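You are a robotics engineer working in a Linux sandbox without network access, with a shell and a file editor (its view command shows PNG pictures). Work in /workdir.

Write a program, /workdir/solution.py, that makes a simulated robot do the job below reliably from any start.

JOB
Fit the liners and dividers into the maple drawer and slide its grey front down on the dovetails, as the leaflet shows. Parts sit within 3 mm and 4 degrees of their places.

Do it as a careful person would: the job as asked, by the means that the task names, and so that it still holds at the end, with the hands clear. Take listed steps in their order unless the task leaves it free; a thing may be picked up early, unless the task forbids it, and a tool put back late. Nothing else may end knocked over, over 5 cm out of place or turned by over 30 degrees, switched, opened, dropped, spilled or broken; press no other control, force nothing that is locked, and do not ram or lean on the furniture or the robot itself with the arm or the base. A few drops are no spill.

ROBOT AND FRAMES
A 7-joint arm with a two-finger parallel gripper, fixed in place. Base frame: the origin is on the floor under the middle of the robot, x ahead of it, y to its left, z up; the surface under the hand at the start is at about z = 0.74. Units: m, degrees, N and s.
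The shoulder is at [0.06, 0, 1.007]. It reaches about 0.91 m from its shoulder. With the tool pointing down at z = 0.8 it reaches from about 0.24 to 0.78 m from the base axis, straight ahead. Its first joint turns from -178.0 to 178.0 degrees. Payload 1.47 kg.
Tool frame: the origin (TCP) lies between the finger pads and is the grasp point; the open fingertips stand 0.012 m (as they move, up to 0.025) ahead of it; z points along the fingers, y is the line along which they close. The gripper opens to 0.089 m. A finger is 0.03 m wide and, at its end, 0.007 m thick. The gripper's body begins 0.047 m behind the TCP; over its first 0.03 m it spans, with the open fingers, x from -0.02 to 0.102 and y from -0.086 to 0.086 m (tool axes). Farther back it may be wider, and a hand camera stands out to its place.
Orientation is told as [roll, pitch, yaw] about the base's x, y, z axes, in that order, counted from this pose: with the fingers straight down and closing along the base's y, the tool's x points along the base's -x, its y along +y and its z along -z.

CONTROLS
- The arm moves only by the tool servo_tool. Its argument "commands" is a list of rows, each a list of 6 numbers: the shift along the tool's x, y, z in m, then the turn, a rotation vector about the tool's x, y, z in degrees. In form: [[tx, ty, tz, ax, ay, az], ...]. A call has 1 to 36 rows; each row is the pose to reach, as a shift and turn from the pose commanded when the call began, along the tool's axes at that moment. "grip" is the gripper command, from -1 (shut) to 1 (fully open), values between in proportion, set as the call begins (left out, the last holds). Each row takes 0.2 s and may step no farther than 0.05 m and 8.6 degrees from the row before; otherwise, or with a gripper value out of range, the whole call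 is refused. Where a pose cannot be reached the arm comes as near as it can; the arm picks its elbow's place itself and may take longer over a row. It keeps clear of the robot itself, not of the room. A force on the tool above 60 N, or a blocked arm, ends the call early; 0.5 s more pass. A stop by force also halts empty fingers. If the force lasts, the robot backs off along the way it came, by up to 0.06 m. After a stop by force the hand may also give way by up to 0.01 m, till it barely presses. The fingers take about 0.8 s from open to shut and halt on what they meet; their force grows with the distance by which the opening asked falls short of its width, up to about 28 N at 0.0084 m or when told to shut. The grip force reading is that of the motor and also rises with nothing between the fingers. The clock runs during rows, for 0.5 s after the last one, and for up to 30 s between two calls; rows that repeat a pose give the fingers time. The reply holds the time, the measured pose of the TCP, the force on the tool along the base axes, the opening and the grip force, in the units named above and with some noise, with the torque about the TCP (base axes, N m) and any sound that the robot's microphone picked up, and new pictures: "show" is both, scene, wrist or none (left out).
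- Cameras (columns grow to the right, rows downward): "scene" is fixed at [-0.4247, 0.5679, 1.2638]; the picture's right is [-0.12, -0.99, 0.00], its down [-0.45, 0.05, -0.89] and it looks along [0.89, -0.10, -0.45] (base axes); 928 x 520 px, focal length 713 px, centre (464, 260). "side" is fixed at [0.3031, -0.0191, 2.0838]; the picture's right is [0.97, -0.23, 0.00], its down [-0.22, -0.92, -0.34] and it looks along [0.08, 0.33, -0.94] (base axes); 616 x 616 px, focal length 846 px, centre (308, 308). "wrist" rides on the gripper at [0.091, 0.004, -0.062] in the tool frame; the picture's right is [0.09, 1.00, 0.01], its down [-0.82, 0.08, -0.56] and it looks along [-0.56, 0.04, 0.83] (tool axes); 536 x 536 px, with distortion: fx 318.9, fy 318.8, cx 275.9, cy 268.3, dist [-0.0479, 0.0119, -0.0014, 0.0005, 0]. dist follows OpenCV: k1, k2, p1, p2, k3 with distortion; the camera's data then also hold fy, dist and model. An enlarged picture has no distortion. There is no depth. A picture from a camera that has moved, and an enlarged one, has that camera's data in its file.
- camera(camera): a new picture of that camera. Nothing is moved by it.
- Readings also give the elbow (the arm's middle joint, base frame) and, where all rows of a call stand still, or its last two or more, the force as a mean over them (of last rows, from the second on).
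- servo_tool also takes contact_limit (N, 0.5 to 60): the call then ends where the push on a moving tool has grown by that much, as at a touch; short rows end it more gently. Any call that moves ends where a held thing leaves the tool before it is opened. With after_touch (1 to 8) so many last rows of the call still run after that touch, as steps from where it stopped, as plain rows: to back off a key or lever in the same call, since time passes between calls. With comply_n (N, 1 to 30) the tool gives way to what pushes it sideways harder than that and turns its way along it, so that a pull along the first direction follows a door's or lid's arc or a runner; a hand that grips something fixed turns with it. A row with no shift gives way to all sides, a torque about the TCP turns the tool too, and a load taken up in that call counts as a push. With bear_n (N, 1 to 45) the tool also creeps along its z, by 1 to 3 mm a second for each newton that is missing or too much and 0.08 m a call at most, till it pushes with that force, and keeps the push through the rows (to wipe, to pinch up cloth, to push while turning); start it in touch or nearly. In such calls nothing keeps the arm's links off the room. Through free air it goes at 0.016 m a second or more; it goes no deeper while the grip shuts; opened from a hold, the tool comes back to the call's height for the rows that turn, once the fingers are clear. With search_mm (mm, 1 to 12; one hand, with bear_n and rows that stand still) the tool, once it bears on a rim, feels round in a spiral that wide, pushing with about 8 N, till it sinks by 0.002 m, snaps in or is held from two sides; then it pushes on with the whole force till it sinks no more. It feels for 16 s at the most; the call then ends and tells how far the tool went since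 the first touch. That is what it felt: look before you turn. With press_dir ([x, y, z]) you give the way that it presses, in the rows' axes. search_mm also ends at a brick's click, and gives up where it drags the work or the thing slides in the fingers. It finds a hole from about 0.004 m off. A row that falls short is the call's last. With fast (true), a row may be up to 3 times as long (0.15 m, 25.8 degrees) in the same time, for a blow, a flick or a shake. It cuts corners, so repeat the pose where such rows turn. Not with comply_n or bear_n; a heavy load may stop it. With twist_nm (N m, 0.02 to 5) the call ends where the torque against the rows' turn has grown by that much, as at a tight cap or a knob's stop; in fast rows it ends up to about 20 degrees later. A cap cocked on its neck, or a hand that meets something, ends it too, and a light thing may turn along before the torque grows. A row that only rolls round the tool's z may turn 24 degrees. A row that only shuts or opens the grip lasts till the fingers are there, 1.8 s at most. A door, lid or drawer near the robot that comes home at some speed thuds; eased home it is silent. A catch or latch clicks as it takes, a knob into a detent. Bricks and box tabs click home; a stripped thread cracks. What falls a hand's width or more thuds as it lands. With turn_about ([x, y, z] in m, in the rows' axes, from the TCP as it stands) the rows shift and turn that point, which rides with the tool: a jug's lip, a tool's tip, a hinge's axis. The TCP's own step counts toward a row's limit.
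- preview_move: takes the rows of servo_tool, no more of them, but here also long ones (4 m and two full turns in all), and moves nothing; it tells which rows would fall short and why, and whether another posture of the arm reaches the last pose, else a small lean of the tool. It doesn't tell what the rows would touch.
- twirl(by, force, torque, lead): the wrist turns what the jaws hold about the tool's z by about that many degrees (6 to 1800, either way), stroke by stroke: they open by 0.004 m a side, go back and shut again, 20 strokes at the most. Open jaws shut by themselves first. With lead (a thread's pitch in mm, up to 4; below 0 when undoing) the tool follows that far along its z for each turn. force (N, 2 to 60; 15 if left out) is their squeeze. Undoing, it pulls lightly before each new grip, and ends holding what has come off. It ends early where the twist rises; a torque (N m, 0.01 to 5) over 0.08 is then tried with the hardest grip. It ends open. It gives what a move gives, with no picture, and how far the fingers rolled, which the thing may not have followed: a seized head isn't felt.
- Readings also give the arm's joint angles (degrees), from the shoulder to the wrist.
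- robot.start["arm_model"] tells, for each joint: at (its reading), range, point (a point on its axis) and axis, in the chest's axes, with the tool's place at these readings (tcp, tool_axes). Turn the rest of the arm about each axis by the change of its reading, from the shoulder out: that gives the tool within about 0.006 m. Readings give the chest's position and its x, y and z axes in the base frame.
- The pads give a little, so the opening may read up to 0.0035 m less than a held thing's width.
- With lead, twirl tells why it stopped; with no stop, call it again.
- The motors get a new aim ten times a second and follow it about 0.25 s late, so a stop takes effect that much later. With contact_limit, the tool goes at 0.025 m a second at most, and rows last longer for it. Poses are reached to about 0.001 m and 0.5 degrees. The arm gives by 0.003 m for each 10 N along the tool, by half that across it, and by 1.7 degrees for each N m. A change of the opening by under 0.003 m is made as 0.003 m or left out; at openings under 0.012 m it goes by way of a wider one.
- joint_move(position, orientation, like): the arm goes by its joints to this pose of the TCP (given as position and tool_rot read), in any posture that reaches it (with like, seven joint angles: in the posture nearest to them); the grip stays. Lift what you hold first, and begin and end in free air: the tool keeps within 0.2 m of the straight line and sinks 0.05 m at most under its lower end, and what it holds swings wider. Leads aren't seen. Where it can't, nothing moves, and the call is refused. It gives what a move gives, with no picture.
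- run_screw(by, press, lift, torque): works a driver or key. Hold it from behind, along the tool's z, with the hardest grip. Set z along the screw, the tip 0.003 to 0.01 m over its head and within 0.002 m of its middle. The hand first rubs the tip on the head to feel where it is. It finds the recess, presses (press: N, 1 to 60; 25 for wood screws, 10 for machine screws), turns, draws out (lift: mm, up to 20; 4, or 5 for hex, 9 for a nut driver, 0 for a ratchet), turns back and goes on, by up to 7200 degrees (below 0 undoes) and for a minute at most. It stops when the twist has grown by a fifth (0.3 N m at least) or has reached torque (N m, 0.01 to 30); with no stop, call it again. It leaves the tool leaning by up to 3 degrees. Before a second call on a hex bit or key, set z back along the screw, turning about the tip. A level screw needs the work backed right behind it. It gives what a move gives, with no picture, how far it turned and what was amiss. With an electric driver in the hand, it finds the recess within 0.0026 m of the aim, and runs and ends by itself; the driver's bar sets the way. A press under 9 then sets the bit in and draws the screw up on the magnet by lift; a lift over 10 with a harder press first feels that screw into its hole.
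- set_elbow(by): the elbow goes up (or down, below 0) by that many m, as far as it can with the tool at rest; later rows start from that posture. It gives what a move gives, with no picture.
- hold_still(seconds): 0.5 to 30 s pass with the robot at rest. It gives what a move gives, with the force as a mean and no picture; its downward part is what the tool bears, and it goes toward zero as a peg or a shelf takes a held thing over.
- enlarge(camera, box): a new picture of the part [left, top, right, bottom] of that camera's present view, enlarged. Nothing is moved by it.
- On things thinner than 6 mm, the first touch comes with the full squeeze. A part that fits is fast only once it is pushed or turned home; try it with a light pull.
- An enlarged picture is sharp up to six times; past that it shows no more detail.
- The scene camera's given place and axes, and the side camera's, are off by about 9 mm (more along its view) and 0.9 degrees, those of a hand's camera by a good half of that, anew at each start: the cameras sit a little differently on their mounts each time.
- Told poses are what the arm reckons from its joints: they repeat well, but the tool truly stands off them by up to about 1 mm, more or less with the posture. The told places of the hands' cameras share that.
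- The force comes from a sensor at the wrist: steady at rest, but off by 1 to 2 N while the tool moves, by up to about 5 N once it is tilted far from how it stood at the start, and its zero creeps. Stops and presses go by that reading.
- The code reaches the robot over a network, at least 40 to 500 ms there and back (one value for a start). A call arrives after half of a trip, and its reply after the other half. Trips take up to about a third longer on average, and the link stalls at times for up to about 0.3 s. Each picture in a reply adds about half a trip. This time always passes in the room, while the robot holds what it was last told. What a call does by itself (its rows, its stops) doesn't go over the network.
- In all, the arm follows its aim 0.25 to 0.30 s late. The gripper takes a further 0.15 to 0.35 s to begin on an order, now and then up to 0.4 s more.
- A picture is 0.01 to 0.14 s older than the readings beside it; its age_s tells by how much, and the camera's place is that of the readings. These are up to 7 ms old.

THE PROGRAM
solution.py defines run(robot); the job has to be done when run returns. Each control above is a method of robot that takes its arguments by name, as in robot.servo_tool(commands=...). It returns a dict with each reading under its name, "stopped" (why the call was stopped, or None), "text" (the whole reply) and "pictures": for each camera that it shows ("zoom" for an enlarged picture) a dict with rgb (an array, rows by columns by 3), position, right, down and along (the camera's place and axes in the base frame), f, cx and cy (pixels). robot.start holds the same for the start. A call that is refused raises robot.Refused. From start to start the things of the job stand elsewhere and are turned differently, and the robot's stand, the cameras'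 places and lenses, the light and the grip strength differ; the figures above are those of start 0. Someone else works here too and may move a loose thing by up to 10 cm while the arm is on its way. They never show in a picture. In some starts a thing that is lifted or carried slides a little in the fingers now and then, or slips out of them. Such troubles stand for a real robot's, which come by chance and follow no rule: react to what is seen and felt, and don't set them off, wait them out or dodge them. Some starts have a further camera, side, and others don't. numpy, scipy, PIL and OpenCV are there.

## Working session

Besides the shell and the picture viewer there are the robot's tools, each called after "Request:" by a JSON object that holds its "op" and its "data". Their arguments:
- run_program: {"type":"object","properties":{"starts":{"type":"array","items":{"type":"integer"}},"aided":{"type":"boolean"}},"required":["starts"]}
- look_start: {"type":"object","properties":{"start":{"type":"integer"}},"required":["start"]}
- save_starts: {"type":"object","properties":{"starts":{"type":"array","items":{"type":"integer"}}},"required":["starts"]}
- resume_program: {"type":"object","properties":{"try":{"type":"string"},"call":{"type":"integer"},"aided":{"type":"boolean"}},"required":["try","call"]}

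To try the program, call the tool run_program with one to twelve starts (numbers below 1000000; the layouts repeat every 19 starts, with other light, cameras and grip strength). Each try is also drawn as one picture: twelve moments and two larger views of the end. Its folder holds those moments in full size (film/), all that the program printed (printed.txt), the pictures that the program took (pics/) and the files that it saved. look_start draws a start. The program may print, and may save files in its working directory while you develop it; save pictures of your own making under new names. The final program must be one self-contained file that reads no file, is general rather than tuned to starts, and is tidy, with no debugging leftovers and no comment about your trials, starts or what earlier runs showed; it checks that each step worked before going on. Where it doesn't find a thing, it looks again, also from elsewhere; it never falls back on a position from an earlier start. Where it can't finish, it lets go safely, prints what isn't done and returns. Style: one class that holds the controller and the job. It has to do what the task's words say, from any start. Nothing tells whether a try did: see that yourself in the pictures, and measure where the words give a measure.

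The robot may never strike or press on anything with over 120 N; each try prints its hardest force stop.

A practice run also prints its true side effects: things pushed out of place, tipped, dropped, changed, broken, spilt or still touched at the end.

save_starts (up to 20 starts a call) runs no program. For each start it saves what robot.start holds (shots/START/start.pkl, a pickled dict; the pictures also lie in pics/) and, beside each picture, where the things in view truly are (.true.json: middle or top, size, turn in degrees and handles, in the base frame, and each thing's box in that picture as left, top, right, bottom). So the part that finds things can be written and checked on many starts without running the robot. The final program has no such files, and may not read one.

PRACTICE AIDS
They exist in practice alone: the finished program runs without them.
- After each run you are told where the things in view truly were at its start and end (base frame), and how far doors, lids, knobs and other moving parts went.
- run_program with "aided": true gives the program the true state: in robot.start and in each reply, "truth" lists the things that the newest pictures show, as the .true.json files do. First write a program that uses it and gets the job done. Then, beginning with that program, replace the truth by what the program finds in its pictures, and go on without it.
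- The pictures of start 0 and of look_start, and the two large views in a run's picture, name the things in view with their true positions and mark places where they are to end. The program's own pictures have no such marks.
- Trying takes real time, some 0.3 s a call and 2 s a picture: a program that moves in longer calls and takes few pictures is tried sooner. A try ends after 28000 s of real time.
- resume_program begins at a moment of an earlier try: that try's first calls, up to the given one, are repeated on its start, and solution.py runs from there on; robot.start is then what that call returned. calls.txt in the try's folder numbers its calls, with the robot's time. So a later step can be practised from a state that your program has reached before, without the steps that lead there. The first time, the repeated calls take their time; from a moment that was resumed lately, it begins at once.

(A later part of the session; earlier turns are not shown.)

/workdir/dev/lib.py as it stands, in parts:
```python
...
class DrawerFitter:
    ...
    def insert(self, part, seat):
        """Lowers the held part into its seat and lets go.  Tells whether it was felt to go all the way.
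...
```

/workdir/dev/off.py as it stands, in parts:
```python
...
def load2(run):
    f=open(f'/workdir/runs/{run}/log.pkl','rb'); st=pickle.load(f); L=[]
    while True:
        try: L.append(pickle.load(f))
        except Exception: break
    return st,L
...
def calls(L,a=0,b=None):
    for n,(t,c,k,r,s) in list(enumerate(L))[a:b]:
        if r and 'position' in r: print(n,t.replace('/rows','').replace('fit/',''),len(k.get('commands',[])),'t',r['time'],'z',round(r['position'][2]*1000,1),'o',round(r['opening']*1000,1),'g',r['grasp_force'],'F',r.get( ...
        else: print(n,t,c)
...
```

Request:
{"op": "run_program", "data": {"starts": [0,1,2,3,4,5,12,13,14,15,16,17], "aided": true}}

```text
start 0: the program ran to its end; ended at 602 s after 286 calls; force stops 0; side effects: none; picture: runs/016_start0/film.png
truly, at the start (base frame, m): open drawer shell middle [0.403, 0.441, 0.772], turned -40.0 degrees; grey drawer front middle [0.19, 0.721, 0.798], turned -139.0 degrees; side liner middle [0.595, 0.251, 0.771], turned -139.0 degrees; end liner middle [0.255, 0.645, 0.771], turned 41.0 degrees; side liner middle [0.307, 0.585, 0.771], turned -139.0 degrees; end liner middle [0.577, 0.29, 0.771], turned -139.0 degrees; long divider middle [0.543, 0.311, 0.771], turned 41.0 degrees; long divider middle [0.229, 0.675, 0.771], turned -139.0 degrees; long divider middle [0.621, 0.221, 0.771], turned -139.0 degrees; cross divider middle [0.281, 0.615, 0.771], turned -139.0 degrees; short divider middle [0.558, 0.101, 0.771], turned 41.0 degrees; short divider middle [0.616, 0.152, 0.771], turned 38.0 degrees; short divider middle [0.685, 0.211, 0.771], turned 41.0 degrees; short divider middle [0.749, 0.266, 0.771], turned 41.0 degrees; drawer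 leaflet middle [0.631, 0.621, 0.873], turned -45.0 degrees; black lead plug middle [0.724, 0.08, 0.746], turned -66.0 degrees
truly, at the end (base frame, m): open drawer shell middle [0.402, 0.441, 0.772], turned -40.0 degrees; grey drawer front middle [0.19, 0.721, 0.798], turned -139.0 degrees; side liner middle [0.315, 0.519, 0.775], turned -130.0 degrees; end liner middle [0.473, 0.525, 0.775], turned 140.0 degrees; side liner middle [0.495, 0.369, 0.775], turned 50.0 degrees; end liner middle [0.337, 0.363, 0.775], turned -40.0 degrees; long divider middle [0.36, 0.482, 0.775], turned 50.0 degrees; long divider middle [0.229, 0.675, 0.771], turned -139.0 degrees; long divider middle [0.405, 0.444, 0.775], turned 50.0 degrees; cross divider middle [0.281, 0.615, 0.771], turned -139.0 degrees; short divider middle [0.558, 0.101, 0.771], turned 41.0 degrees; short divider middle [0.616, 0.152, 0.771], turned 38.0 degrees; short divider middle [0.685, 0.211, 0.771], turned 41.0 degrees; short divider middle [0.749, 0.266, 0.771], turned 41.0 degrees; drawer leaflet middle [0.631, 0.621, 0.873], turned -45.0 degrees
END 286 601.5 6

start 1: the program ran to its end; ended at 939 s after 424 calls; force stops 0; side effects: none; picture: runs/016_start1/film.png
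truly, at the start (base frame, m): open drawer shell middle [0.387, 0.347, 0.764], turned -61.0 degrees; grey drawer front middle [0.184, 0.631, 0.789], turned -143.0 degrees; side liner middle [0.286, 0.497, 0.763], turned 37.0 degrees; end liner middle [0.241, 0.556, 0.763], turned 37.0 degrees; side liner middle [0.263, 0.527, 0.763], turned 37.0 degrees; end liner middle [0.219, 0.586, 0.763], turned 37.0 degrees; long divider middle [0.578, 0.112, 0.763], turned 37.0 degrees; long divider middle [0.533, 0.171, 0.763], turned 37.0 degrees; long divider middle [0.556, 0.141, 0.763], turned 37.0 degrees; cross divider middle [0.511, 0.2, 0.763], turned 37.0 degrees; short divider middle [0.512, 0.004, 0.763], turned 37.0 degrees; short divider middle [0.575, 0.051, 0.763], turned 37.0 degrees; short divider middle [0.638, 0.099, 0.763], turned 37.0 degrees; short divider middle [0.7, 0.146, 0.763], turned 37.0 degrees; drawer leaflet middle [0.6, 0.517, 0.867], turned -59.0 degrees
truly, at the end (base frame, m): open drawer shell middle [0.387, 0.346, 0.764], turned -62.0 degrees; grey drawer front middle [0.269, 0.283, 0.783], turned -62.0 degrees; side liner middle [0.339, 0.445, 0.767], turned -152.0 degrees; end liner middle [0.303, 0.301, 0.767], turned -62.0 degrees; side liner middle [0.443, 0.252, 0.767], turned 28.0 degrees; end liner middle [0.478, 0.395, 0.767], turned 118.0 degrees; long divider middle [0.417, 0.3, 0.767], turned 28.0 degrees; long divider middle [0.365, 0.396, 0.767], turned 28.0 degrees; long divider middle [0.391, 0.348, 0.767], turned 28.0 degrees; cross divider middle [0.433, 0.371, 0.767], turned 118.0 degrees; short divider middle [0.387, 0.254, 0.767], turned 118.0 degrees; short divider middle [0.404, 0.325, 0.767], turned 117.0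 degrees; short divider middle [0.336, 0.349, 0.767], turned 118.0 degrees; short divider middle [0.352, 0.421, 0.767], turned 118.0 degrees; drawer leaflet middle [0.6, 0.517, 0.867], turned -59.0 degrees
END 424 938.4 13

start 2: the program ran to its end; ended at 1016 s after 446 calls; force stops 0; side effects: none; picture: runs/016_start2/film.png
truly, at the start (base frame, m): open drawer shell middle [0.36, 0.17, 0.763], turned 17.0 degrees; grey drawer front middle [0.326, 0.522, 0.788], turned -168.0 degrees; side liner middle [0.361, 0.354, 0.762], turned 12.0 degrees; end liner middle [0.345, 0.428, 0.762], turned 12.0 degrees; side liner middle [0.338, 0.465, 0.762], turned 12.0 degrees; end liner middle [0.353, 0.391, 0.762], turned 12.0 degrees; long divider middle [0.436, -0.008, 0.762], turned 12.0 degrees; long divider middle [0.444, -0.045, 0.762], turned 12.0 degrees; long divider middle [0.452, -0.082, 0.762], turned 12.0 degrees; cross divider middle [0.459, -0.118, 0.762], turned 12.0 degrees; short divider middle [0.352, -0.189, 0.762], turned 12.0 degrees; short divider middle [0.43, -0.173, 0.762], turned 12.0 degrees; short divider middle [0.508, -0.156, 0.762], turned 12.0 degrees; short divider middle [0.587, -0.14, 0.762], turned 12.0 degrees; black lead plug middle [0.556, -0.262, 0.739], turned -83.0 degrees; black lead middle [0.418, -0.306, 0.735]
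truly, at the end (base frame, m): open drawer shell middle [0.361, 0.172, 0.763], turned 18.0 degrees; grey drawer front middle [0.403, 0.044, 0.782], turned 18.0 degrees; side liner middle [0.255, 0.142, 0.766], turned -72.0 degrees; end liner middle [0.33, 0.272, 0.766], turned -162.0 degrees; side liner middle [0.466, 0.21, 0.766], turned 108.0 degrees; end liner middle [0.391, 0.08, 0.766], turned 18.0 degrees; long divider middle [0.414, 0.193, 0.766], turned 108.0 degrees; long divider middle [0.361, 0.176, 0.766], turned 108.0 degrees; long divider middle [0.308, 0.159, 0.766], turned 108.0 degrees; cross divider middle [0.346, 0.223, 0.766], turned 18.0 degrees; short divider middle [0.455, 0.155, 0.766], turned -163.0 degrees; short divider middle [0.388, 0.185, 0.766], turned -162.0 degrees; short divider middle [0.35, 0.122, 0.766], turned 18.0 degrees; short divider middle [0.282, 0.151, 0.766], turned -162.0 degrees; drawer leaflet middle [0.677, 0.192, 0.865], turned -77.0 degrees
END 446 1015.9 13

start 3: the program ran to its end; ended at 1818 s after 861 calls; force stops 0; side effects: none; picture: runs/016_start3/film.png
truly, at the start (base frame, m): open drawer shell middle [0.411, 0.283, 0.767], turned 99.0 degrees; grey drawer front middle [0.36, 0.619, 0.792], turned -165.0 degrees; side liner middle [0.376, 0.562, 0.766], turned 15.0 degrees; end liner middle [0.53, -0.015, 0.766], turned -165.0 degrees; side liner middle [0.386, 0.525, 0.766], turned -165.0 degrees; end liner middle [0.5, 0.096, 0.766], turned -165.0 degrees; long divider middle [0.405, 0.451, 0.766], turned -165.0 degrees; long divider middle [0.395, 0.488, 0.766], turned -165.0 degrees; long divider middle [0.51, 0.059, 0.766], turned 15.0 degrees; cross divider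 middle [0.52, 0.022, 0.766], turned -165.0 degrees; short divider middle [0.425, -0.093, 0.766], turned 15.0 degrees; short divider middle [0.503, -0.072, 0.766], turned 15.0 degrees; short divider middle [0.582, -0.051, 0.766], turned 15.0 degrees; short divider middle [0.656, -0.031, 0.766], turned 17.0 degrees; black lead middle [0.478, -0.207, 0.738]; black lead plug middle [0.593, -0.21, 0.742], turned -102.0 degrees
truly, at the end (base frame, m): open drawer shell middle [0.411, 0.281, 0.767], turned 99.0 degrees; grey drawer front middle [0.547, 0.302, 0.786], turned 99.0 degrees; side liner middle [0.39, 0.392, 0.769], turned -171.0 degrees; end liner middle [0.508, 0.296, 0.769], turned 99.0 degrees; side liner middle [0.425, 0.168, 0.769], turned 9.0 degrees; end liner middle [0.305, 0.264, 0.769], turned -81.0 degrees; long divider middle [0.416, 0.224, 0.769], turned -171.0 degrees; long divider middle [0.407, 0.28, 0.769], turned -171.0 degrees; long divider middle [0.398, 0.336, 0.769], turned -171.0 degrees; cross divider middle [0.358, 0.273, 0.769], turned -81.0 degrees; short divider middle [0.444, 0.371, 0.769], turned -81.0 degrees; short divider middle [0.403, 0.308, 0.769], turned 99.0 degrees; short divider middle [0.461, 0.259, 0.769], turned 99.0 degrees; short divider middle [0.421, 0.196, 0.769], turned 99.0 degrees; drawer leaflet middle [0.703, 0.412, 0.868], turned -76.0 degrees
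END 861 1817.4 13

start 4: the program ran to its end; ended at 1133 s after 607 calls; force stops 0; side effects: none; picture: runs/016_start4/film.png
truly, at the start (base frame, m): open drawer shell middle [0.357, 0.48, 0.774], turned -29.0 degrees; grey drawer front middle [0.081, 0.7, 0.8], turned -123.0 degrees; side liner middle [0.222, 0.598, 0.773], turned 56.0 degrees; end liner middle [0.158, 0.641, 0.773], turned 56.0 degrees; side liner middle [0.19, 0.62, 0.773], turned 56.0 degrees; end liner middle [0.126, 0.662, 0.773], turned 56.0 degrees; long divider middle [0.528, 0.395, 0.773], turned 56.0 degrees; long divider middle [0.56, 0.374, 0.773], turned 56.0 degrees; long divider middle [0.592, 0.353, 0.773], turned 56.0 degrees; cross divider middle [0.624, 0.331, 0.773], turned 56.0 degrees; short divider middle [0.596, 0.204, 0.773], turned 56.0 degrees; short divider middle [0.641, 0.272, 0.773], turned 56.0 degrees; short divider middle [0.686, 0.339, 0.773], turned 56.0 degrees; short divider middle [0.731, 0.407, 0.773], turned 56.0 degrees
truly, at the end (base frame, m): open drawer shell middle [0.357, 0.48, 0.774], turned -29.0 degrees; grey drawer front middle [0.081, 0.7, 0.8], turned -123.0 degrees; side liner middle [0.261, 0.538, 0.777], turned -119.0 degrees; end liner middle [0.31, 0.394, 0.777], turned -29.0 degrees; side liner middle [0.459, 0.43, 0.777], turned 61.0 degrees; end liner middle [0.409, 0.573, 0.777], turned 151.0 degrees; long divider middle [0.31, 0.511, 0.777], turned 61.0 degrees; long divider middle [0.36, 0.484, 0.777], turned 61.0 degrees; long divider middle [0.409, 0.457, 0.777], turned 61.0 degrees; cross divider middle [0.384, 0.528, 0.777], turned -29.0 degrees; short divider middle [0.596, 0.204,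 0.773], turned 56.0 degrees; short divider middle [0.657, 0.487, 0.749], turned -117.0 degrees; short divider middle [0.686, 0.339, 0.773], turned 56.0 degrees; short divider middle [0.731, 0.407, 0.773], turned 56.0 degrees; drawer leaflet middle [0.585, 0.682, 0.876], turned -30.0 degrees; black lead plug middle [0.807, 0.253, 0.75], turned -19.0 degrees
END 607 1132.9 8

start 5: the program ran to its end; ended at 964 s after 425 calls; force stops 0; side effects: none; picture: runs/016_start5/film.png
truly, at the start (base frame, m): open drawer shell middle [0.416, 0.03, 0.773], turned -84.0 degrees; grey drawer front middle [0.413, 0.393, 0.797], turned -172.0 degrees; side liner middle [0.436, 0.225, 0.772], turned 8.0 degrees; end liner middle [0.426, 0.299, 0.772], turned 8.0 degrees; side liner middle [0.431, 0.262, 0.772], turned 8.0 degrees; end liner middle [0.421, 0.336, 0.772], turned 8.0 degrees; long divider middle [0.485, -0.143, 0.772], turned 8.0 degrees; long divider middle [0.49, -0.18, 0.772], turned 8.0 degrees; long divider middle [0.495, -0.217, 0.772], turned 8.0 degrees; cross divider middle [0.5, -0.254, 0.772], turned 8.0 degrees; short divider middle [0.389, -0.316, 0.772], turned 8.0 degrees; short divider middle [0.468, -0.305, 0.772], turned 8.0 degrees; short divider middle [0.546, -0.295, 0.772], turned 8.0 degrees; short divider middle [0.618, -0.285, 0.772], turned 7.0 degrees; drawer leaflet middle [0.704, 0.107, 0.875], turned -79.0 degrees
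truly, at the end (base frame, m): open drawer shell middle [0.416, 0.029, 0.773], turned -84.0 degrees; grey drawer front middle [0.283, 0.016, 0.792], turned -84.0 degrees; side liner middle [0.431, -0.079, 0.775], turned 6.0 degrees; end liner middle [0.321, 0.019, 0.775], turned -84.0 degrees; side liner middle [0.409, 0.139, 0.775], turned -174.0 degrees; end liner middle [0.519, 0.04, 0.775], turned 96.0 degrees; long divider middle [0.426, -0.025, 0.775], turned 6.0 degrees; long divider middle [0.415, 0.084, 0.775], turned 6.0 degrees; long divider middle [0.421, 0.029, 0.775], turned 6.0 degrees; cross divider middle [0.468, 0.034, 0.775], turned -84.0 degrees; short divider middle [0.381, -0.057, 0.775], turned 96.0 degrees; short divider middle [0.424, 0.002, 0.775], turned -85.0 degrees; short divider middle [0.37, 0.051, 0.775], turned 96.0 degrees; short divider middle [0.412, 0.111, 0.775], turned 96.0 degrees; drawer leaflet middle [0.704, 0.107, 0.875], turned -79.0 degrees
END 425 963.9 13

start 12: the program ran to its end; ended at 1117 s after 463 calls; force stops 0; side effects: none; picture: runs/016_start12/film.png
truly, at the start (base frame, m): open drawer shell middle [0.399, 0.118, 0.766], turned -77.0 degrees; grey drawer front middle [0.33, 0.482, 0.793], turned -166.0 degrees; side liner middle [0.374, 0.307, 0.765], turned 14.0 degrees; end liner middle [0.364, 0.346, 0.765], turned -166.0 degrees; side liner middle [0.355, 0.384, 0.765], turned -166.0 degrees; end liner middle [0.345, 0.423, 0.765], turned 14.0 degrees; long divider middle [0.463, -0.043, 0.765], turned 14.0 degrees; long divider middle [0.473, -0.081, 0.765], turned 14.0 degrees; long divider middle [0.482, -0.12, 0.765], turned 14.0 degrees; cross divider middle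 [0.492, -0.158, 0.765], turned 14.0 degrees; short divider middle [0.382, -0.238, 0.765], turned 14.0 degrees; short divider middle [0.464, -0.217, 0.765], turned 14.0 degrees; short divider middle [0.546, -0.196, 0.765], turned 14.0 degrees; short divider middle [0.628, -0.175, 0.765], turned 14.0 degrees; drawer leaflet middle [0.69, 0.129, 0.867], turned -81.0 degrees
truly, at the end (base frame, m): open drawer shell middle [0.399, 0.118, 0.766], turned -77.0 degrees; grey drawer front middle [0.26, 0.086, 0.787], turned -77.0 degrees; side liner middle [0.43, 0.005, 0.769], turned 13.0 degrees; end liner middle [0.3, 0.096, 0.769], turned -77.0 degrees; side liner middle [0.378, 0.234, 0.769], turned -167.0 degrees; end liner middle [0.507, 0.143, 0.769], turned 103.0 degrees; long divider middle [0.417, 0.062, 0.769], turned 13.0 degrees; long divider middle [0.404, 0.12, 0.769], turned 13.0 degrees; long divider middle [0.391, 0.177, 0.769], turned 13.0 degrees; cross divider middle [0.455, 0.131, 0.769], turned 103.0 degrees; short divider middle [0.373, 0.022, 0.769], turned -77.0 degrees; short divider middle [0.411, 0.091, 0.769], turned 103.0 degrees; short divider middle [0.348, 0.137, 0.769], turned -77.0 degrees; short divider middle [0.385, 0.206, 0.769], turned 103.0 degrees; drawer leaflet middle [0.69, 0.129, 0.867], turned -81.0 degrees
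END 463 1116.1 13

start 13: the program ran to its end; ended at 1081 s after 501 calls; force stops 0; side effects: none; picture: runs/016_start13/film.png
truly, at the start (base frame, m): open drawer shell middle [0.386, 0.232, 0.766], turned -143.0 degrees; grey drawer front middle [0.264, 0.55, 0.792], turned -149.0 degrees; side liner middle [0.576, 0.015, 0.765], turned -149.0 degrees; end liner middle [0.348, 0.395, 0.765], turned 31.0 degrees; side liner middle [0.536, 0.081, 0.765], turned 31.0 degrees; end liner middle [0.308, 0.461, 0.765], turned -149.0 degrees; long divider middle [0.328, 0.428, 0.765], turned 31.0 degrees; long divider middle [0.596, -0.018, 0.765], turned 31.0 degrees; long divider middle [0.556, 0.048, 0.765], turned -149.0 degrees; cross divider middle [0.285, 0.494, 0.765], turned -149.0 degrees; short divider middle [0.515, -0.123, 0.765], turned 31.0 degrees; short divider middle [0.586, -0.081, 0.765], turned 31.0 degrees; short divider middle [0.656, -0.038, 0.765], turned 31.0 degrees; short divider middle [0.727, 0.004, 0.765], turned 31.0 degrees; drawer leaflet middle [0.613, 0.411, 0.868], turned -55.0 degrees
truly, at the end (base frame, m): open drawer shell middle [0.384, 0.218, 0.766], turned -149.0 degrees; grey drawer front middle [0.312, 0.337, 0.786], turned -149.0 degrees; side liner middle [0.484, 0.273, 0.769], turned 121.0 degrees; end liner middle [0.439, 0.125, 0.769], turned 31.0 degrees; side liner middle [0.289, 0.154, 0.769], turned -59.0 degrees; end liner middle [0.333, 0.302, 0.769], turned -149.0 degrees; long divider middle [0.435, 0.243, 0.769], turned -59.0 degrees; long divider middle [0.386, 0.213, 0.769], turned -59.0 degrees; long divider middle [0.337, 0.184, 0.769], turned -59.0 degrees;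 cross divider middle [0.412, 0.17, 0.769], turned -149.0 degrees; short divider middle [0.288, 0.212, 0.769], turned 31.0 degrees; short divider middle [0.362, 0.198, 0.769], turned 31.0 degrees; short divider middle [0.385, 0.271, 0.769], turned 31.0 degrees; short divider middle [0.456, 0.267, 0.804], turned 31.0 degrees; drawer leaflet middle [0.613, 0.411, 0.868], turned -55.0 degrees
END 501 1081.0 13

start 14: the program ran to its end; ended at 1160 s after 491 calls; force stops 0; side effects: none; picture: runs/016_start14/film.png
truly, at the start (base frame, m): open drawer shell middle [0.488, 0.245, 0.765], turned -76.0 degrees; grey drawer front middle [0.423, 0.606, 0.789], turned -168.0 degrees; side liner middle [0.562, -0.032, 0.764], turned 12.0 degrees; end liner middle [0.459, 0.44, 0.764], turned 12.0 degrees; side liner middle [0.436, 0.55, 0.764], turned 12.0 degrees; end liner middle [0.554, 0.004, 0.764], turned 12.0 degrees; long divider middle [0.444, 0.513, 0.764], turned 12.0 degrees; long divider middle [0.546, 0.041, 0.764], turned 12.0 degrees; long divider middle [0.538, 0.077, 0.764], turned 12.0 degrees; cross divider middle [0.451, 0.477, 0.764], turned 12.0 degrees; short divider middle [0.456, -0.103, 0.764], turned 12.0 degrees; short divider middle [0.534, -0.086, 0.764], turned 12.0 degrees; short divider middle [0.611, -0.069, 0.764], turned 12.0 degrees; short divider middle [0.689, -0.052, 0.764], turned 12.0 degrees; drawer leaflet middle [0.752, 0.333, 0.867], turned -81.0 degrees
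truly, at the end (base frame, m): open drawer shell middle [0.488, 0.245, 0.765], turned -76.0 degrees; grey drawer front middle [0.357, 0.213, 0.784], turned -76.0 degrees; side liner middle [0.465, 0.353, 0.767], turned -166.0 degrees; end liner middle [0.589, 0.27, 0.767], turned 104.0 degrees; side liner middle [0.518, 0.139, 0.767], turned 14.0 degrees; end liner middle [0.395, 0.223, 0.767], turned -76.0 degrees; long divider middle [0.505, 0.193, 0.767], turned 14.0 degrees; long divider middle [0.491, 0.246, 0.767], turned 14.0 degrees; long divider middle [0.478, 0.3, 0.767], turned 14.0 degrees; cross divider middle [0.539, 0.258, 0.767], turned 104.0 degrees; short divider middle [0.464, 0.155, 0.767], turned -76.0 degrees; short divider middle [0.498, 0.22, 0.767], turned 104.0 degrees; short divider middle [0.438, 0.262, 0.767], turned 104.0 degrees; short divider middle [0.472, 0.327, 0.767], turned 104.0 degrees; drawer leaflet middle [0.752, 0.333, 0.867], turned -81.0 degrees
END 491 1159.0 13

start 15: the program ran to its end; ended at 1122 s after 467 calls; force stops 0; side effects: none; picture: runs/016_start15/film.png
truly, at the start (base frame, m): open drawer shell middle [0.439, 0.08, 0.777], turned -170.0 degrees; grey drawer front middle [0.382, 0.455, 0.803], turned -171.0 degrees; side liner middle [0.411, 0.279, 0.776], turned 9.0 degrees; end liner middle [0.398, 0.356, 0.776], turned 9.0 degrees; side liner middle [0.392, 0.395, 0.776], turned 9.0 degrees; end liner middle [0.404, 0.317, 0.776], turned 9.0 degrees; long divider middle [0.489, -0.196, 0.776], turned 9.0 degrees; long divider middle [0.476, -0.118, 0.776], turned 9.0 degrees; long divider middle [0.483, -0.157, 0.776], turned 9.0 degrees; cross divider middle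 [0.47, -0.079, 0.776], turned 9.0 degrees; short divider middle [0.374, -0.265, 0.776], turned 9.0 degrees; short divider middle [0.449, -0.253, 0.776], turned 9.0 degrees; short divider middle [0.539, -0.237, 0.776], turned 9.0 degrees; short divider middle [0.621, -0.224, 0.776], turned 9.0 degrees; drawer leaflet middle [0.687, 0.177, 0.879], turned -77.0 degrees
truly, at the end (base frame, m): open drawer shell middle [0.438, 0.078, 0.777], turned -169.0 degrees; grey drawer front middle [0.412, 0.217, 0.798], turned -169.0 degrees; side liner middle [0.553, 0.096, 0.78], turned 101.0 degrees; end liner middle [0.419, 0.177, 0.78], turned -169.0 degrees; side liner middle [0.324, 0.053, 0.78], turned -79.0 degrees; end liner middle [0.458, -0.029, 0.78], turned 10.0 degrees; long divider middle [0.439, 0.074, 0.78], turned -79.0 degrees; long divider middle [0.381, 0.063, 0.78], turned -79.0 degrees; long divider middle [0.495, 0.085, 0.78], turned -79.0 degrees; cross divider middle [0.448, 0.024, 0.78], turned 11.0 degrees; short divider middle [0.343, 0.108, 0.78], turned -169.0 degrees; short divider middle [0.41, 0.069, 0.78], turned 11.0 degrees; short divider middle [0.457, 0.13, 0.78], turned 11.0 degrees; short divider middle [0.524, 0.091, 0.78], turned 11.0 degrees; drawer leaflet middle [0.687, 0.177, 0.879], turned -77.0 degrees
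END 467 1121.7 13

start 16: the program ran to its end; ended at 949 s after 439 calls; force stops 0; side effects: none; picture: runs/016_start16/film.png
truly, at the start (base frame, m): open drawer shell middle [0.42, -0.03, 0.768], turned 171.0 degrees; grey drawer front middle [0.532, 0.336, 0.794], turned 167.0 degrees; side liner middle [0.408, -0.191, 0.767], turned -13.0 degrees; end liner middle [0.507, 0.196, 0.767], turned 167.0 degrees; side liner middle [0.398, -0.23, 0.767], turned -13.0 degrees; end liner middle [0.38, -0.307, 0.767], turned 167.0 degrees; long divider middle [0.509, 0.238, 0.767], turned -13.0 degrees; long divider middle [0.49, 0.161, 0.767], turned 167.0 degrees; long divider middle [0.389, -0.268, 0.767], turned -13.0 degrees; cross divider middle [0.518, 0.276, 0.767], turned 167.0 degrees; short divider middle [0.246, -0.326, 0.767], turned -13.0 degrees; short divider middle [0.328, -0.346, 0.767], turned -13.0 degrees; short divider middle [0.41, -0.365, 0.767], turned -13.0 degrees; short divider middle [0.492, -0.384, 0.767], turned -13.0 degrees; drawer leaflet middle [0.701, -0.051, 0.869], turned -103.0 degrees
truly, at the end (base frame, m): open drawer shell middle [0.42, -0.03, 0.768], turned 171.0 degrees; grey drawer front middle [0.492, 0.133, 0.78], turned 173.0 degrees; side liner middle [0.304, -0.016, 0.771], turned -99.0 degrees; end liner middle [0.403, -0.14, 0.771], turned -9.0 degrees; side liner middle [0.535, -0.053, 0.771], turned 81.0 degrees; end liner middle [0.436, 0.07, 0.771], turned 171.0 degrees; long divider middle [0.419, -0.035, 0.771], turned -99.0 degrees; long divider middle [0.477, -0.044, 0.771], turned -99.0 degrees; long divider middle [0.362, -0.026, 0.771], turned -99.0 degrees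; cross divider middle [0.411, -0.086, 0.771], turned 171.0 degrees; short divider middle [0.342, 0.03, 0.771], turned -10.0 degrees; short divider middle [0.391, -0.03, 0.771], turned 171.0 degrees; short divider middle [0.456, 0.012, 0.771], turned -9.0 degrees; short divider middle [0.506, -0.049, 0.771], turned -9.0 degrees; drawer leaflet middle [0.705, -0.053, 0.869], turned -104.0 degrees
END 439 948.6 12

start 17: the program ran to its end; ended at 976 s after 460 calls; force stops 0; side effects: none; picture: runs/016_start17/film.png
truly, at the start (base frame, m): open drawer shell middle [0.212, 0.473, 0.777], turned -134.0 degrees; grey drawer front middle [-0.085, 0.668, 0.802], turned -122.0 degrees; side liner middle [0.06, 0.575, 0.776], turned 58.0 degrees; end liner middle [-0.004, 0.616, 0.776], turned 58.0 degrees; side liner middle [0.435, 0.337, 0.776], turned 58.0 degrees; end liner middle [-0.036, 0.636, 0.776], turned 58.0 degrees; long divider middle [0.371, 0.377, 0.776], turned 58.0 degrees; long divider middle [0.403, 0.357, 0.776], turned 58.0 degrees; long divider middle [0.467, 0.316, 0.776], turned -122.0 degrees; cross divider middle [0.028, 0.596, 0.776], turned -122.0 degrees; short divider middle [0.441, 0.186, 0.776], turned 56.0 degrees; short divider middle [0.486, 0.257, 0.776], turned 58.0 degrees; short divider middle [0.529, 0.325, 0.776], turned 58.0 degrees; short divider middle [0.572, 0.393, 0.776], turned 58.0 degrees
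truly, at the end (base frame, m): open drawer shell middle [0.211, 0.471, 0.777], turned -134.0 degrees; grey drawer front middle [0.114, 0.566, 0.796], turned -134.0 degrees; side liner middle [0.136, 0.388, 0.779], turned -44.0 degrees; end liner middle [0.142, 0.539, 0.779], turned -134.0 degrees; side liner middle [0.292, 0.548, 0.779], turned 136.0 degrees; end liner middle [0.287, 0.397, 0.779], turned 46.0 degrees; long divider middle [0.214, 0.468, 0.779], turned -44.0 degrees; long divider middle [0.175, 0.428, 0.779], turned -44.0 degrees; long divider middle [0.253, 0.508, 0.779], turned -44.0 degrees; cross divider middle [0.25, 0.434, 0.779], turned -134.0 degrees; short divider middle [0.12, 0.442, 0.779], turned -134.0 degrees; short divider middle [0.195, 0.448, 0.779], turned 46.0 degrees; short divider middle [0.199, 0.523, 0.779], turned 46.0 degrees; short divider middle [0.273, 0.528, 0.779], turned 45.0 degrees; drawer leaflet middle [0.323, 0.736, 0.879], turned -33.0 degrees; black lead plug middle [0.57, 0.229, 0.752], turned -65.0 degrees
END 460 975.7 13
```

```bash
cd /workdir/runs && for s in 0 1 2 3 4 5 12 13 14 15 16 17; do echo "--- $s"; grep -E "SETBACK|Stopped|Not fitted|examine|approach|set down|guess|REFUSED" 016_start$s/log.txt | cut -c1-170; done
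```

```text
--- 0
 SETBACK the arm could not get there [-62.67 266.46 135.93] 502.0 call 220
 SETBACK the arm could not get there [-63.39 266.69 136.43] 522.6 call 233
 SETBACK the arm could not get there [-62.47 266.68 131.73] 542.3 call 246
 SETBACK the arm could not get there [-62.89 266.65 133.43] 561.2 call 259
 SETBACK the arm could not get there [-63.23 266.42 135.13] 580.9 call 272
 SETBACK the arm could not get there [-63.2  267.06 133.03] 600.4 call 285
Stopped at the long divider: the arm could not get there.
Not fitted: long divider, cross divider, short divider, short divider, short divider, short divider, front
--- 1
--- 2
--- 3
 SETBACK it slipped out of the fingers [-14.48  92.01  65.09] 269.7 call 113
 guess (-14, 92) 0.68 [ -15.39  100.86  -18.18  -10.02 -177.2   -29.41]
 examine 0.74 [ -12.98  100.01  -17.31 -160.98    9.67   -4.98] call 149
 approach 19 0 6 9 short 0.0 [ 37.2  14.3   8.9 132.8  30.6  22.6   9.4] call 154
 set down [ 0.19 -0.01  3.58]
 SETBACK it slipped out of the fingers [  14.23 -320.46   37.29] 534.0 call 234
 SETBACK it slipped out of the fingers [  16.06 -243.14   48.19] 877.3 call 386
 SETBACK it slipped out of the fingers [  19.33 -145.67  147.59] 1215.5 call 538
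 guess (19, -146) 0.67 [  63.63 -180.07  -37.3    -5.89  126.73   97.03]
 examine 0.9 [  63.51 -180.35  -37.2    76.56  -23.29    6.49] call 572
 approach 28 60 36 52 short 0.0 [ 14.4  17.1  -0.4 134.8  73.   17.5  25.6] call 577
 set down [ 0.03 -0.27  0.75]
 SETBACK it would not go in [102.66 -18.83 107.69] 1655.1 call 767
 set down [0.18 0.17 0.4 ]
--- 4
 SETBACK it slipped out of the fingers [  0.65 -69.73 148.8 ] 653.1 call 295
 guess (1, -70) 0.66 [ 62.96 -83.17   6.49  70.61 -67.13 -64.  ]
 examine 0.61 [ 58.67 -78.51  18.21  73.61 -77.76 -55.04] call 331
 guess (1, -70) 0.6 [ 53.84  28.16   5.58  78.39 -68.04 -67.74]
 examine 0.69 [ 55.36  29.62   5.78 -67.4  -72.51  72.51] call 343
 SETBACK it lies where the fingers can't get at it [-69.33 -48.08 150.6 ] 715.0 call 343
 guess (-69, -48) 0.49 [ 46.44 -23.69  14.32  60.81  67.37  75.86]
 examine 0.7 [ 50.6  -65.61 -29.75 -61.63 -63.1   74.55] call 378
 SETBACK it lies where the fingers can't get at it [ 18.79  42.98 191.  ] 769.9 call 378
 guess (19, 43) 0.57 [ 49.73  89.01   7.2  -69.73 -75.44  70.32]
 examine 0.67 [45.04 90.67 17.28 55.61 66.87 72.8 ] call 414
 approach 26 60 36 48 short 0.0 [52.4 36.7  7.3 92.3 28.4 46.2 65.7] call 419
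 SETBACK the fingers did not get hold of it [37.95 58.61 71.6 ] 854.5 call 423
 guess (38, 59) 0.62 [ 50.66  85.63   5.34 -73.1  -74.71  70.38]
 examine 0.65 [ 45.33  90.37  17.31  74.21 -75.61 -57.3 ] call 459
 guess (38, 59) 0.51 [ 52.99 -17.3   16.41 -67.58  73.78 -57.8 ]
 examine 0.61 [ 53.98 -21.53  18.46  52.72  68.09  69.78] call 471
 guess (90, 90) 0.61 [ 53.42  39.92   3.93  75.18 -68.96 -63.8 ]
 examine 0.63 [ 49.69  33.81  17.66 -58.55  62.12 -63.29] call 496
 guess (90, 90) 0.57 [49.42 93.48  5.44 96.15 -1.72  8.97]
 examine 0.63 [ 38.68  80.2  -26.01 -51.14 -69.98  74.19] call 508
 guess (-90, 90) 0.61 [51.82 40.36  3.96 62.02 67.64 73.15]
 examine 0.62 [ 49.5   33.96  17.98 -57.78  62.33 -63.51] call 533
 guess (-90, 90) 0.55 [ 44.71 -15.05  12.31  63.31  72.71  71.97]
 examine 0.64 [ 42.61  23.26 -30.62 -66.32 -69.2   77.05] call 545
 guess (90, -90) 0.71 [ 141.61 -246.31  -48.18   -7.32  124.46 -123.16]
 examine 0.88 [ 142.01 -246.55  -48.68  -89.79   -4.68    5.58] call 570
 SETBACK it lies where the fingers can't get at it [   1.94 -211.9   110.7 ] 1063.4 call 570
 guess (2, -212) 0.7 [ 142.15 -246.61  -48.52   91.18    6.22    4.75]
 examine 0.88 [ 141.88 -246.65  -48.41    6.17 -124.82 -122.38] call 606
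 SETBACK it lies where the fingers can't get at it [ 152.08 -304.43   96.7 ] 1121.5 call 606
Stopped at the short divider: it lies where the fingers can't get at it.
Not fitted: short divider, short divider, short divider, short divider, front
--- 5
--- 12
 SETBACK it slipped out of the fingers [  0.04 355.89 106.7 ] 1015.6 call 412
--- 13
 SETBACK it slipped out of the fingers [  25.   -240.72  147.98] 529.2 call 235
--- 14
--- 15
--- 16
 SETBACK it slipped out of the fingers [ -8.63 180.67 158.67] 887.5 call 394
 SETBACK it no longer stands in its rack [ 10.91 335.47 198.47] 901.8 call 403
 SETBACK it no longer stands in its rack [ 10.86 335.26 198.27] 913.0 call 412
 SETBACK it no longer stands in its rack [ 10.98 335.59 198.57] 924.4 call 421
 SETBACK it no longer stands in its rack [ 10.74 335.33 198.67] 935.7 call 430
 SETBACK it no longer stands in its rack [ 10.26 335.63 198.87] 948.6 call 439
Stopped at the front: it no longer stands in its rack.
Not fitted: front
--- 17
```

```bash
cd /workdir/runs && tail -n 130 016_start13/log.txt | grep -v -E "^    (side|end|long|cross)" | cut -c1-170; cat > /tmp/c.py <<'EOF'
import sys; sys.path.insert(0,'/workdir/dev')
from off import *
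st,L=load2(sys.argv[1]); calls(L,int(sys.argv[2]),int(sys.argv[3]))
EOF
python3 /tmp/c.py 016_start0 212 222 | cut -c1-220
```

```text
     z 4.9 3 [-0.17 -0.09 -0.29] [-0.01  0.01 -0.  ]
     z 4.9 2 [-0.72 -0.07 -2.53] [-0.04  0.03 -0.  ]
  try 0.83 0.14 -0.14 up -0.1 at 0.50 True 9.700000000000001
inspect [-0.31  0.01 -0.  ] 1.0
    short divider [-0.3  -0.68  0.57] 1.0
    short divider [-0.19 -0.83  0.04] 1.0
== short divider [-0.28 -0.31 -0.24] from [ -16.2  -366.21    0.27   -0.14] t 833.4
 end 0 0.3 0.75 y [-0.22 -0.01] 0.9
     z 0.1 0 [-0.   -0.01 -0.22] [-0.02  0.03  0.  ]
 shut 9.700000000000001 28.0 [ 0.08  0.14  0.12 -0.01 -0.03  0.01] [-0.23  0.   -0.19]
 align [-0.07 -0.08  0.   -0.03] 0.98 9.700000000000001
     z 15.2 0 [ 0.23 -0.13 -0.03] [ 0.01 -0.04  0.01]
     z 0.4 0 [ 0.25  0.01 -0.13] [ 0.03 -0.04  0.01]
     z 5.2 4 [-0.07  0.28 -0.73] [ 0.08 -0.04  0.01]
     z 5.2 3 [-0.04  0.21 -0.4 ] [ 0.   -0.04 -0.  ]
     z 5.1 2 [-0.36  0.29 -2.66] [ 0.07  0.06 -0.  ]
  try 0.25 0.08 -0.13 up 0.1 at 0.90 True 9.700000000000001
inspect [0.03 0.04 0.  ] 1.0
    short divider [-0.3  -0.66  0.6 ] 1.0
    short divider [-0.19 -0.8   0.08] 1.0
    short divider [-0.28 -0.72 -0.69] 1.0
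== short divider [ 0.01 -0.23  0.02] from [ -98.72 -366.02   -0.16   -0.17] t 892.3
 end 0 0.14 1.0 y [-0.02  0.01] 0.9
     z 0.3 0 [-0.1   0.16 -0.05] [0.04 0.03 0.01]
 shut 9.700000000000001 27.9 [-0.02  0.04 -0.03  0.03  0.    0.  ] [-0.04 -0.    0.24]
 align [ 0.09 -0.01  0.   -0.05] 0.97 9.700000000000001
     z 15.6 0 [-0.28  0.14 -0.1 ] [-0.02  0.03 -0.  ]
     z -0.0 0 [-0.1 -0.1 -0. ] [-0.06  0.01 -0.01]
     z 4.6 4 [-0.56  0.18 -0.5 ] [-0.02  0.04 -0.  ]
     z 4.6 3 [-0.28  0.04 -0.11] [-0.04  0.03 -0.  ]
     z 4.6 2 [-0.58  0.09 -2.5 ] [-0.03 -0.01  0.01]
  try 0.53 -0.17 0.03 up -0.4 at -0.15 True 9.700000000000001
inspect [-0.03 -0.02  0.  ] 1.0
    short divider [-0.3  -0.66  0.6 ] 1.0
    short divider [ 0.01 -0.63 -0.08] 1.0
    short divider [-0.19 -0.82  0.1 ] 1.0
    short divider [-0.28 -0.72 -0.75] 1.0
== front [0. 0. 0.] from [  35.67  325.94   53.6  -179.84] t 950.1
 end 0 1.04 0.67 y [-0.1  -0.07] 0.89
     z -0.5 0 [ 0.23 -0.21 -0.08] [-0.04 -0.03  0.01]
 shut 18.5 28.0 [ 0.07 -0.05  0.32 -0.07  0.    0.01] [ 0.38 -0.   -0.32]
 align [ 0.03  0.07  0.   -0.02] 1.0 18.5
     z 14.9 0 [0.07 0.03 0.06] [-0.01 -0.02  0.  ]
     z 0.5 0 [ 0.17 -0.27 -0.04] [-0.01 -0.01 -0.02]
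     z 26.6 4 [-0.01 -0.03 -0.24] [ 0.01 -0.02 -0.01]
     z 26.3 3 [ 0.17 -0.02 -0.4 ] [0.03 0.04 0.  ]
     z 26.1 2 [-0.14 -0.03 -0.85] [-0.02  0.08 -0.01]
     z 26.0 1 [-1.06  0.16 -2.41] [-0.02  0.12 -0.02]
  try 0.14 -0.24 -0.29 up 21.0 at -0.35 True 18.5
     z 26.8 4 [-0.43  0.02 -0.64] [0.02 0.   0.  ]
     z 26.8 3 [-0.29 -0.01 -0.47] [0.02 0.03 0.  ]
     z 26.8 2 [-0.24  0.03 -0.48] [ 0.01  0.08 -0.01]
     z 26.7 1 [-0.48  0.09 -1.01] [-0.04  0.13 -0.  ]
     z 26.3 0 [-1.7   0.14 -3.11] [ 0.    0.13 -0.01]
  try 0.14 -0.24 -0.19 up 21.3 at -0.28 True 18.5
     z 27.4 4 [-0.45 -0.12 -0.04] [-0.02 -0.05  0.01]
     z 26.9 3 [0.05 0.   0.17] [0.04 0.02 0.  ]
     z 26.6 2 [-2.21  0.3  -1.27] [ 0.   -0.05  0.02]
     z 26.6 1 [-2.45 -0.4  -1.42] [-0.02 -0.01  0.01]
     z 25.9 0 [-2.29 -0.03 -2.13] [ 0.02  0.06 -0.01]
  try -0.01 -0.26 -0.19 up 20.9 at -0.20 True 18.5
     z 27.3 4 [-0.89 -0.7   0.46] [0. 0. 0.]
     z 27.2 3 [-1.86 -1.75 -0.35] [ 0.08 -0.16  0.01]
     z 26.9 2 [-0.7  -0.88 -0.37] [ 0.03 -0.04  0.01]
     z 26.8 1 [-0.27 -0.71 -0.13] [ 0.01 -0.05 -0.  ]
     z 26.8 0 [-3.27 -1.29 -3.57] [ 0.09 -0.05  0.05]
  try -0.56 0.03 -0.19 up 21.8 at 0.09 True 18.5
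     z 25.5 4 [ 1.07 -0.47  0.66] [ 0.03  0.06 -0.03]
     z 25.4 3 [-0.01 -0.08 -0.47] [ 0.04  0.09 -0.02]
     z 25.4 2 [ 0.08 -0.08 -0.49] [-0.03  0.12 -0.02]
     z 25.4 1 [ 0.04 -0.06 -0.49] [ 0.03  0.07 -0.01]
     z 24.8 0 [-1.04  0.18 -2.14] [ 0.01  0.21 -0.01]
  try 0.68 -0.02 -0.19 up 19.8 at -0.65 True 18.5
     z 29.0 0 [-0.17 -0.07 -0.05] [ 0.    0.03 -0.  ]
     z 22.5 4 [-0.23  0.01 -0.05] [0.03 0.02 0.01]
     z 22.5 3 [-0.08 -0.02 -0.06] [ 0.01  0.05 -0.  ]
     z 22.5 2 [-0.3   0.03 -2.12] [0.01 0.04 0.01]
     z 24.5 4 [-1.02  0.05 -1.85] [0.01 0.02 0.01]
     z 24.3 3 [-0.12  0.02  0.11] [0.02 0.02 0.01]
     z 23.3 2 [-0.04 -0.02  0.  ] [0.07 0.   0.02]
     z 23.4 1 [ 0.01 -0.02 -0.08] [ 0.07 -0.01  0.01]
     z 22.1 0 [ 0.03 -0.04 -0.07] [-0.01  0.01  0.01]
     z 5.1 0 [-0.9  -0.11 -2.85] [0.02 0.   0.02]
     z 5.2 4 [ 0.13  0.03 -0.25] [ 0.04 -0.01  0.01]
     z 5.2 3 [-0.16 -0.04 -0.53] [0.04 0.02 0.01]
     z 5.1 2 [-0.67 -0.13 -2.54] [0.03 0.02 0.01]
     z 5.1 1 [-0.39 -0.27 -2.59] [ 0.03 -0.03  0.01]
     z 5.1 0 [-1.61  0.24 -4.92] [ 0.04 -0.01  0.01]
     z 5.0 0 [-3.63  0.21 -9.15] [-0.01 -0.08  0.02]
 press True -0.9552225099605494 [-2.78 -2.35  9.15 -0.06  0.06 -0.02]
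inspect [ 1.71  0.87 -0.33] 0.54
inspect [ 0.34 -0.46  0.02] 1.0
    short divider [-0.3   0.12  0.52] 0.62
    short divider [ 0.   -1.   -0.24] 1.0
    short divider [-0.19 -1.03  0.15] 1.0
    short divider [-0.29 -1.02 -0.35] 1.0
    front [-0.51 -0.5   0.03] 0.97
END 501 1081.0 13
212 run/run/install/insert/let_go/set_grip 2 t 490.0 z 795.4 o 16.4 g 0.0 F [-0.42, -0.17, -0.14]  
213 run/run/install/insert/let_go/move 5 t 491.7 z 833.2 o 16.4 g 0.1 F [-0.3, -0.2, -0.3]  
214 run/run/install/inspect/watch_shell/views/rise/move 5 t 493.3 z 943.2 o 16.4 g 0.1 F [-0.6, -0.2, -0.2]  
215 run/run/install/inspect/watch_shell/views/go_to_see/swing 0 t 495.0 z 958.8 o 16.4 g 0.1 F [-0.4, -0.9, 0.4]  
216 run/run/install/inspect/watch_shell/views/snap 2 t 496.1 z 958.8 o 16.4 g 0.0 F [-0.34, -0.94, 0.44]  
217 run/run/fit/install/inspect/watch_shell/views/zoom enlarge
218 run/run/install/pick/sight/travel/swing 0 t 500.4 z 943.8 o 16.4 g 0.0 F [-0.8, 0.3, -0.1]  
219 run/run/install/pick/sight/travel/move 6 t 502.0 z 930.9 o 16.4 g 0.0 F [-0.5, 0.8, -0.7]  
220 run/run/inspect/watch_shell/views/rise/move 2 t 504.0 z 940.7 o 16.4 g 0.0 F [-0.4, 0.3, -0.7]  
221 run/run/inspect/watch_shell/views/go_to_see/swing 0 t 508.0 z 958.2 o 16.4 g 0.0 F [-0.2, -0.9, 0.4]  
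```

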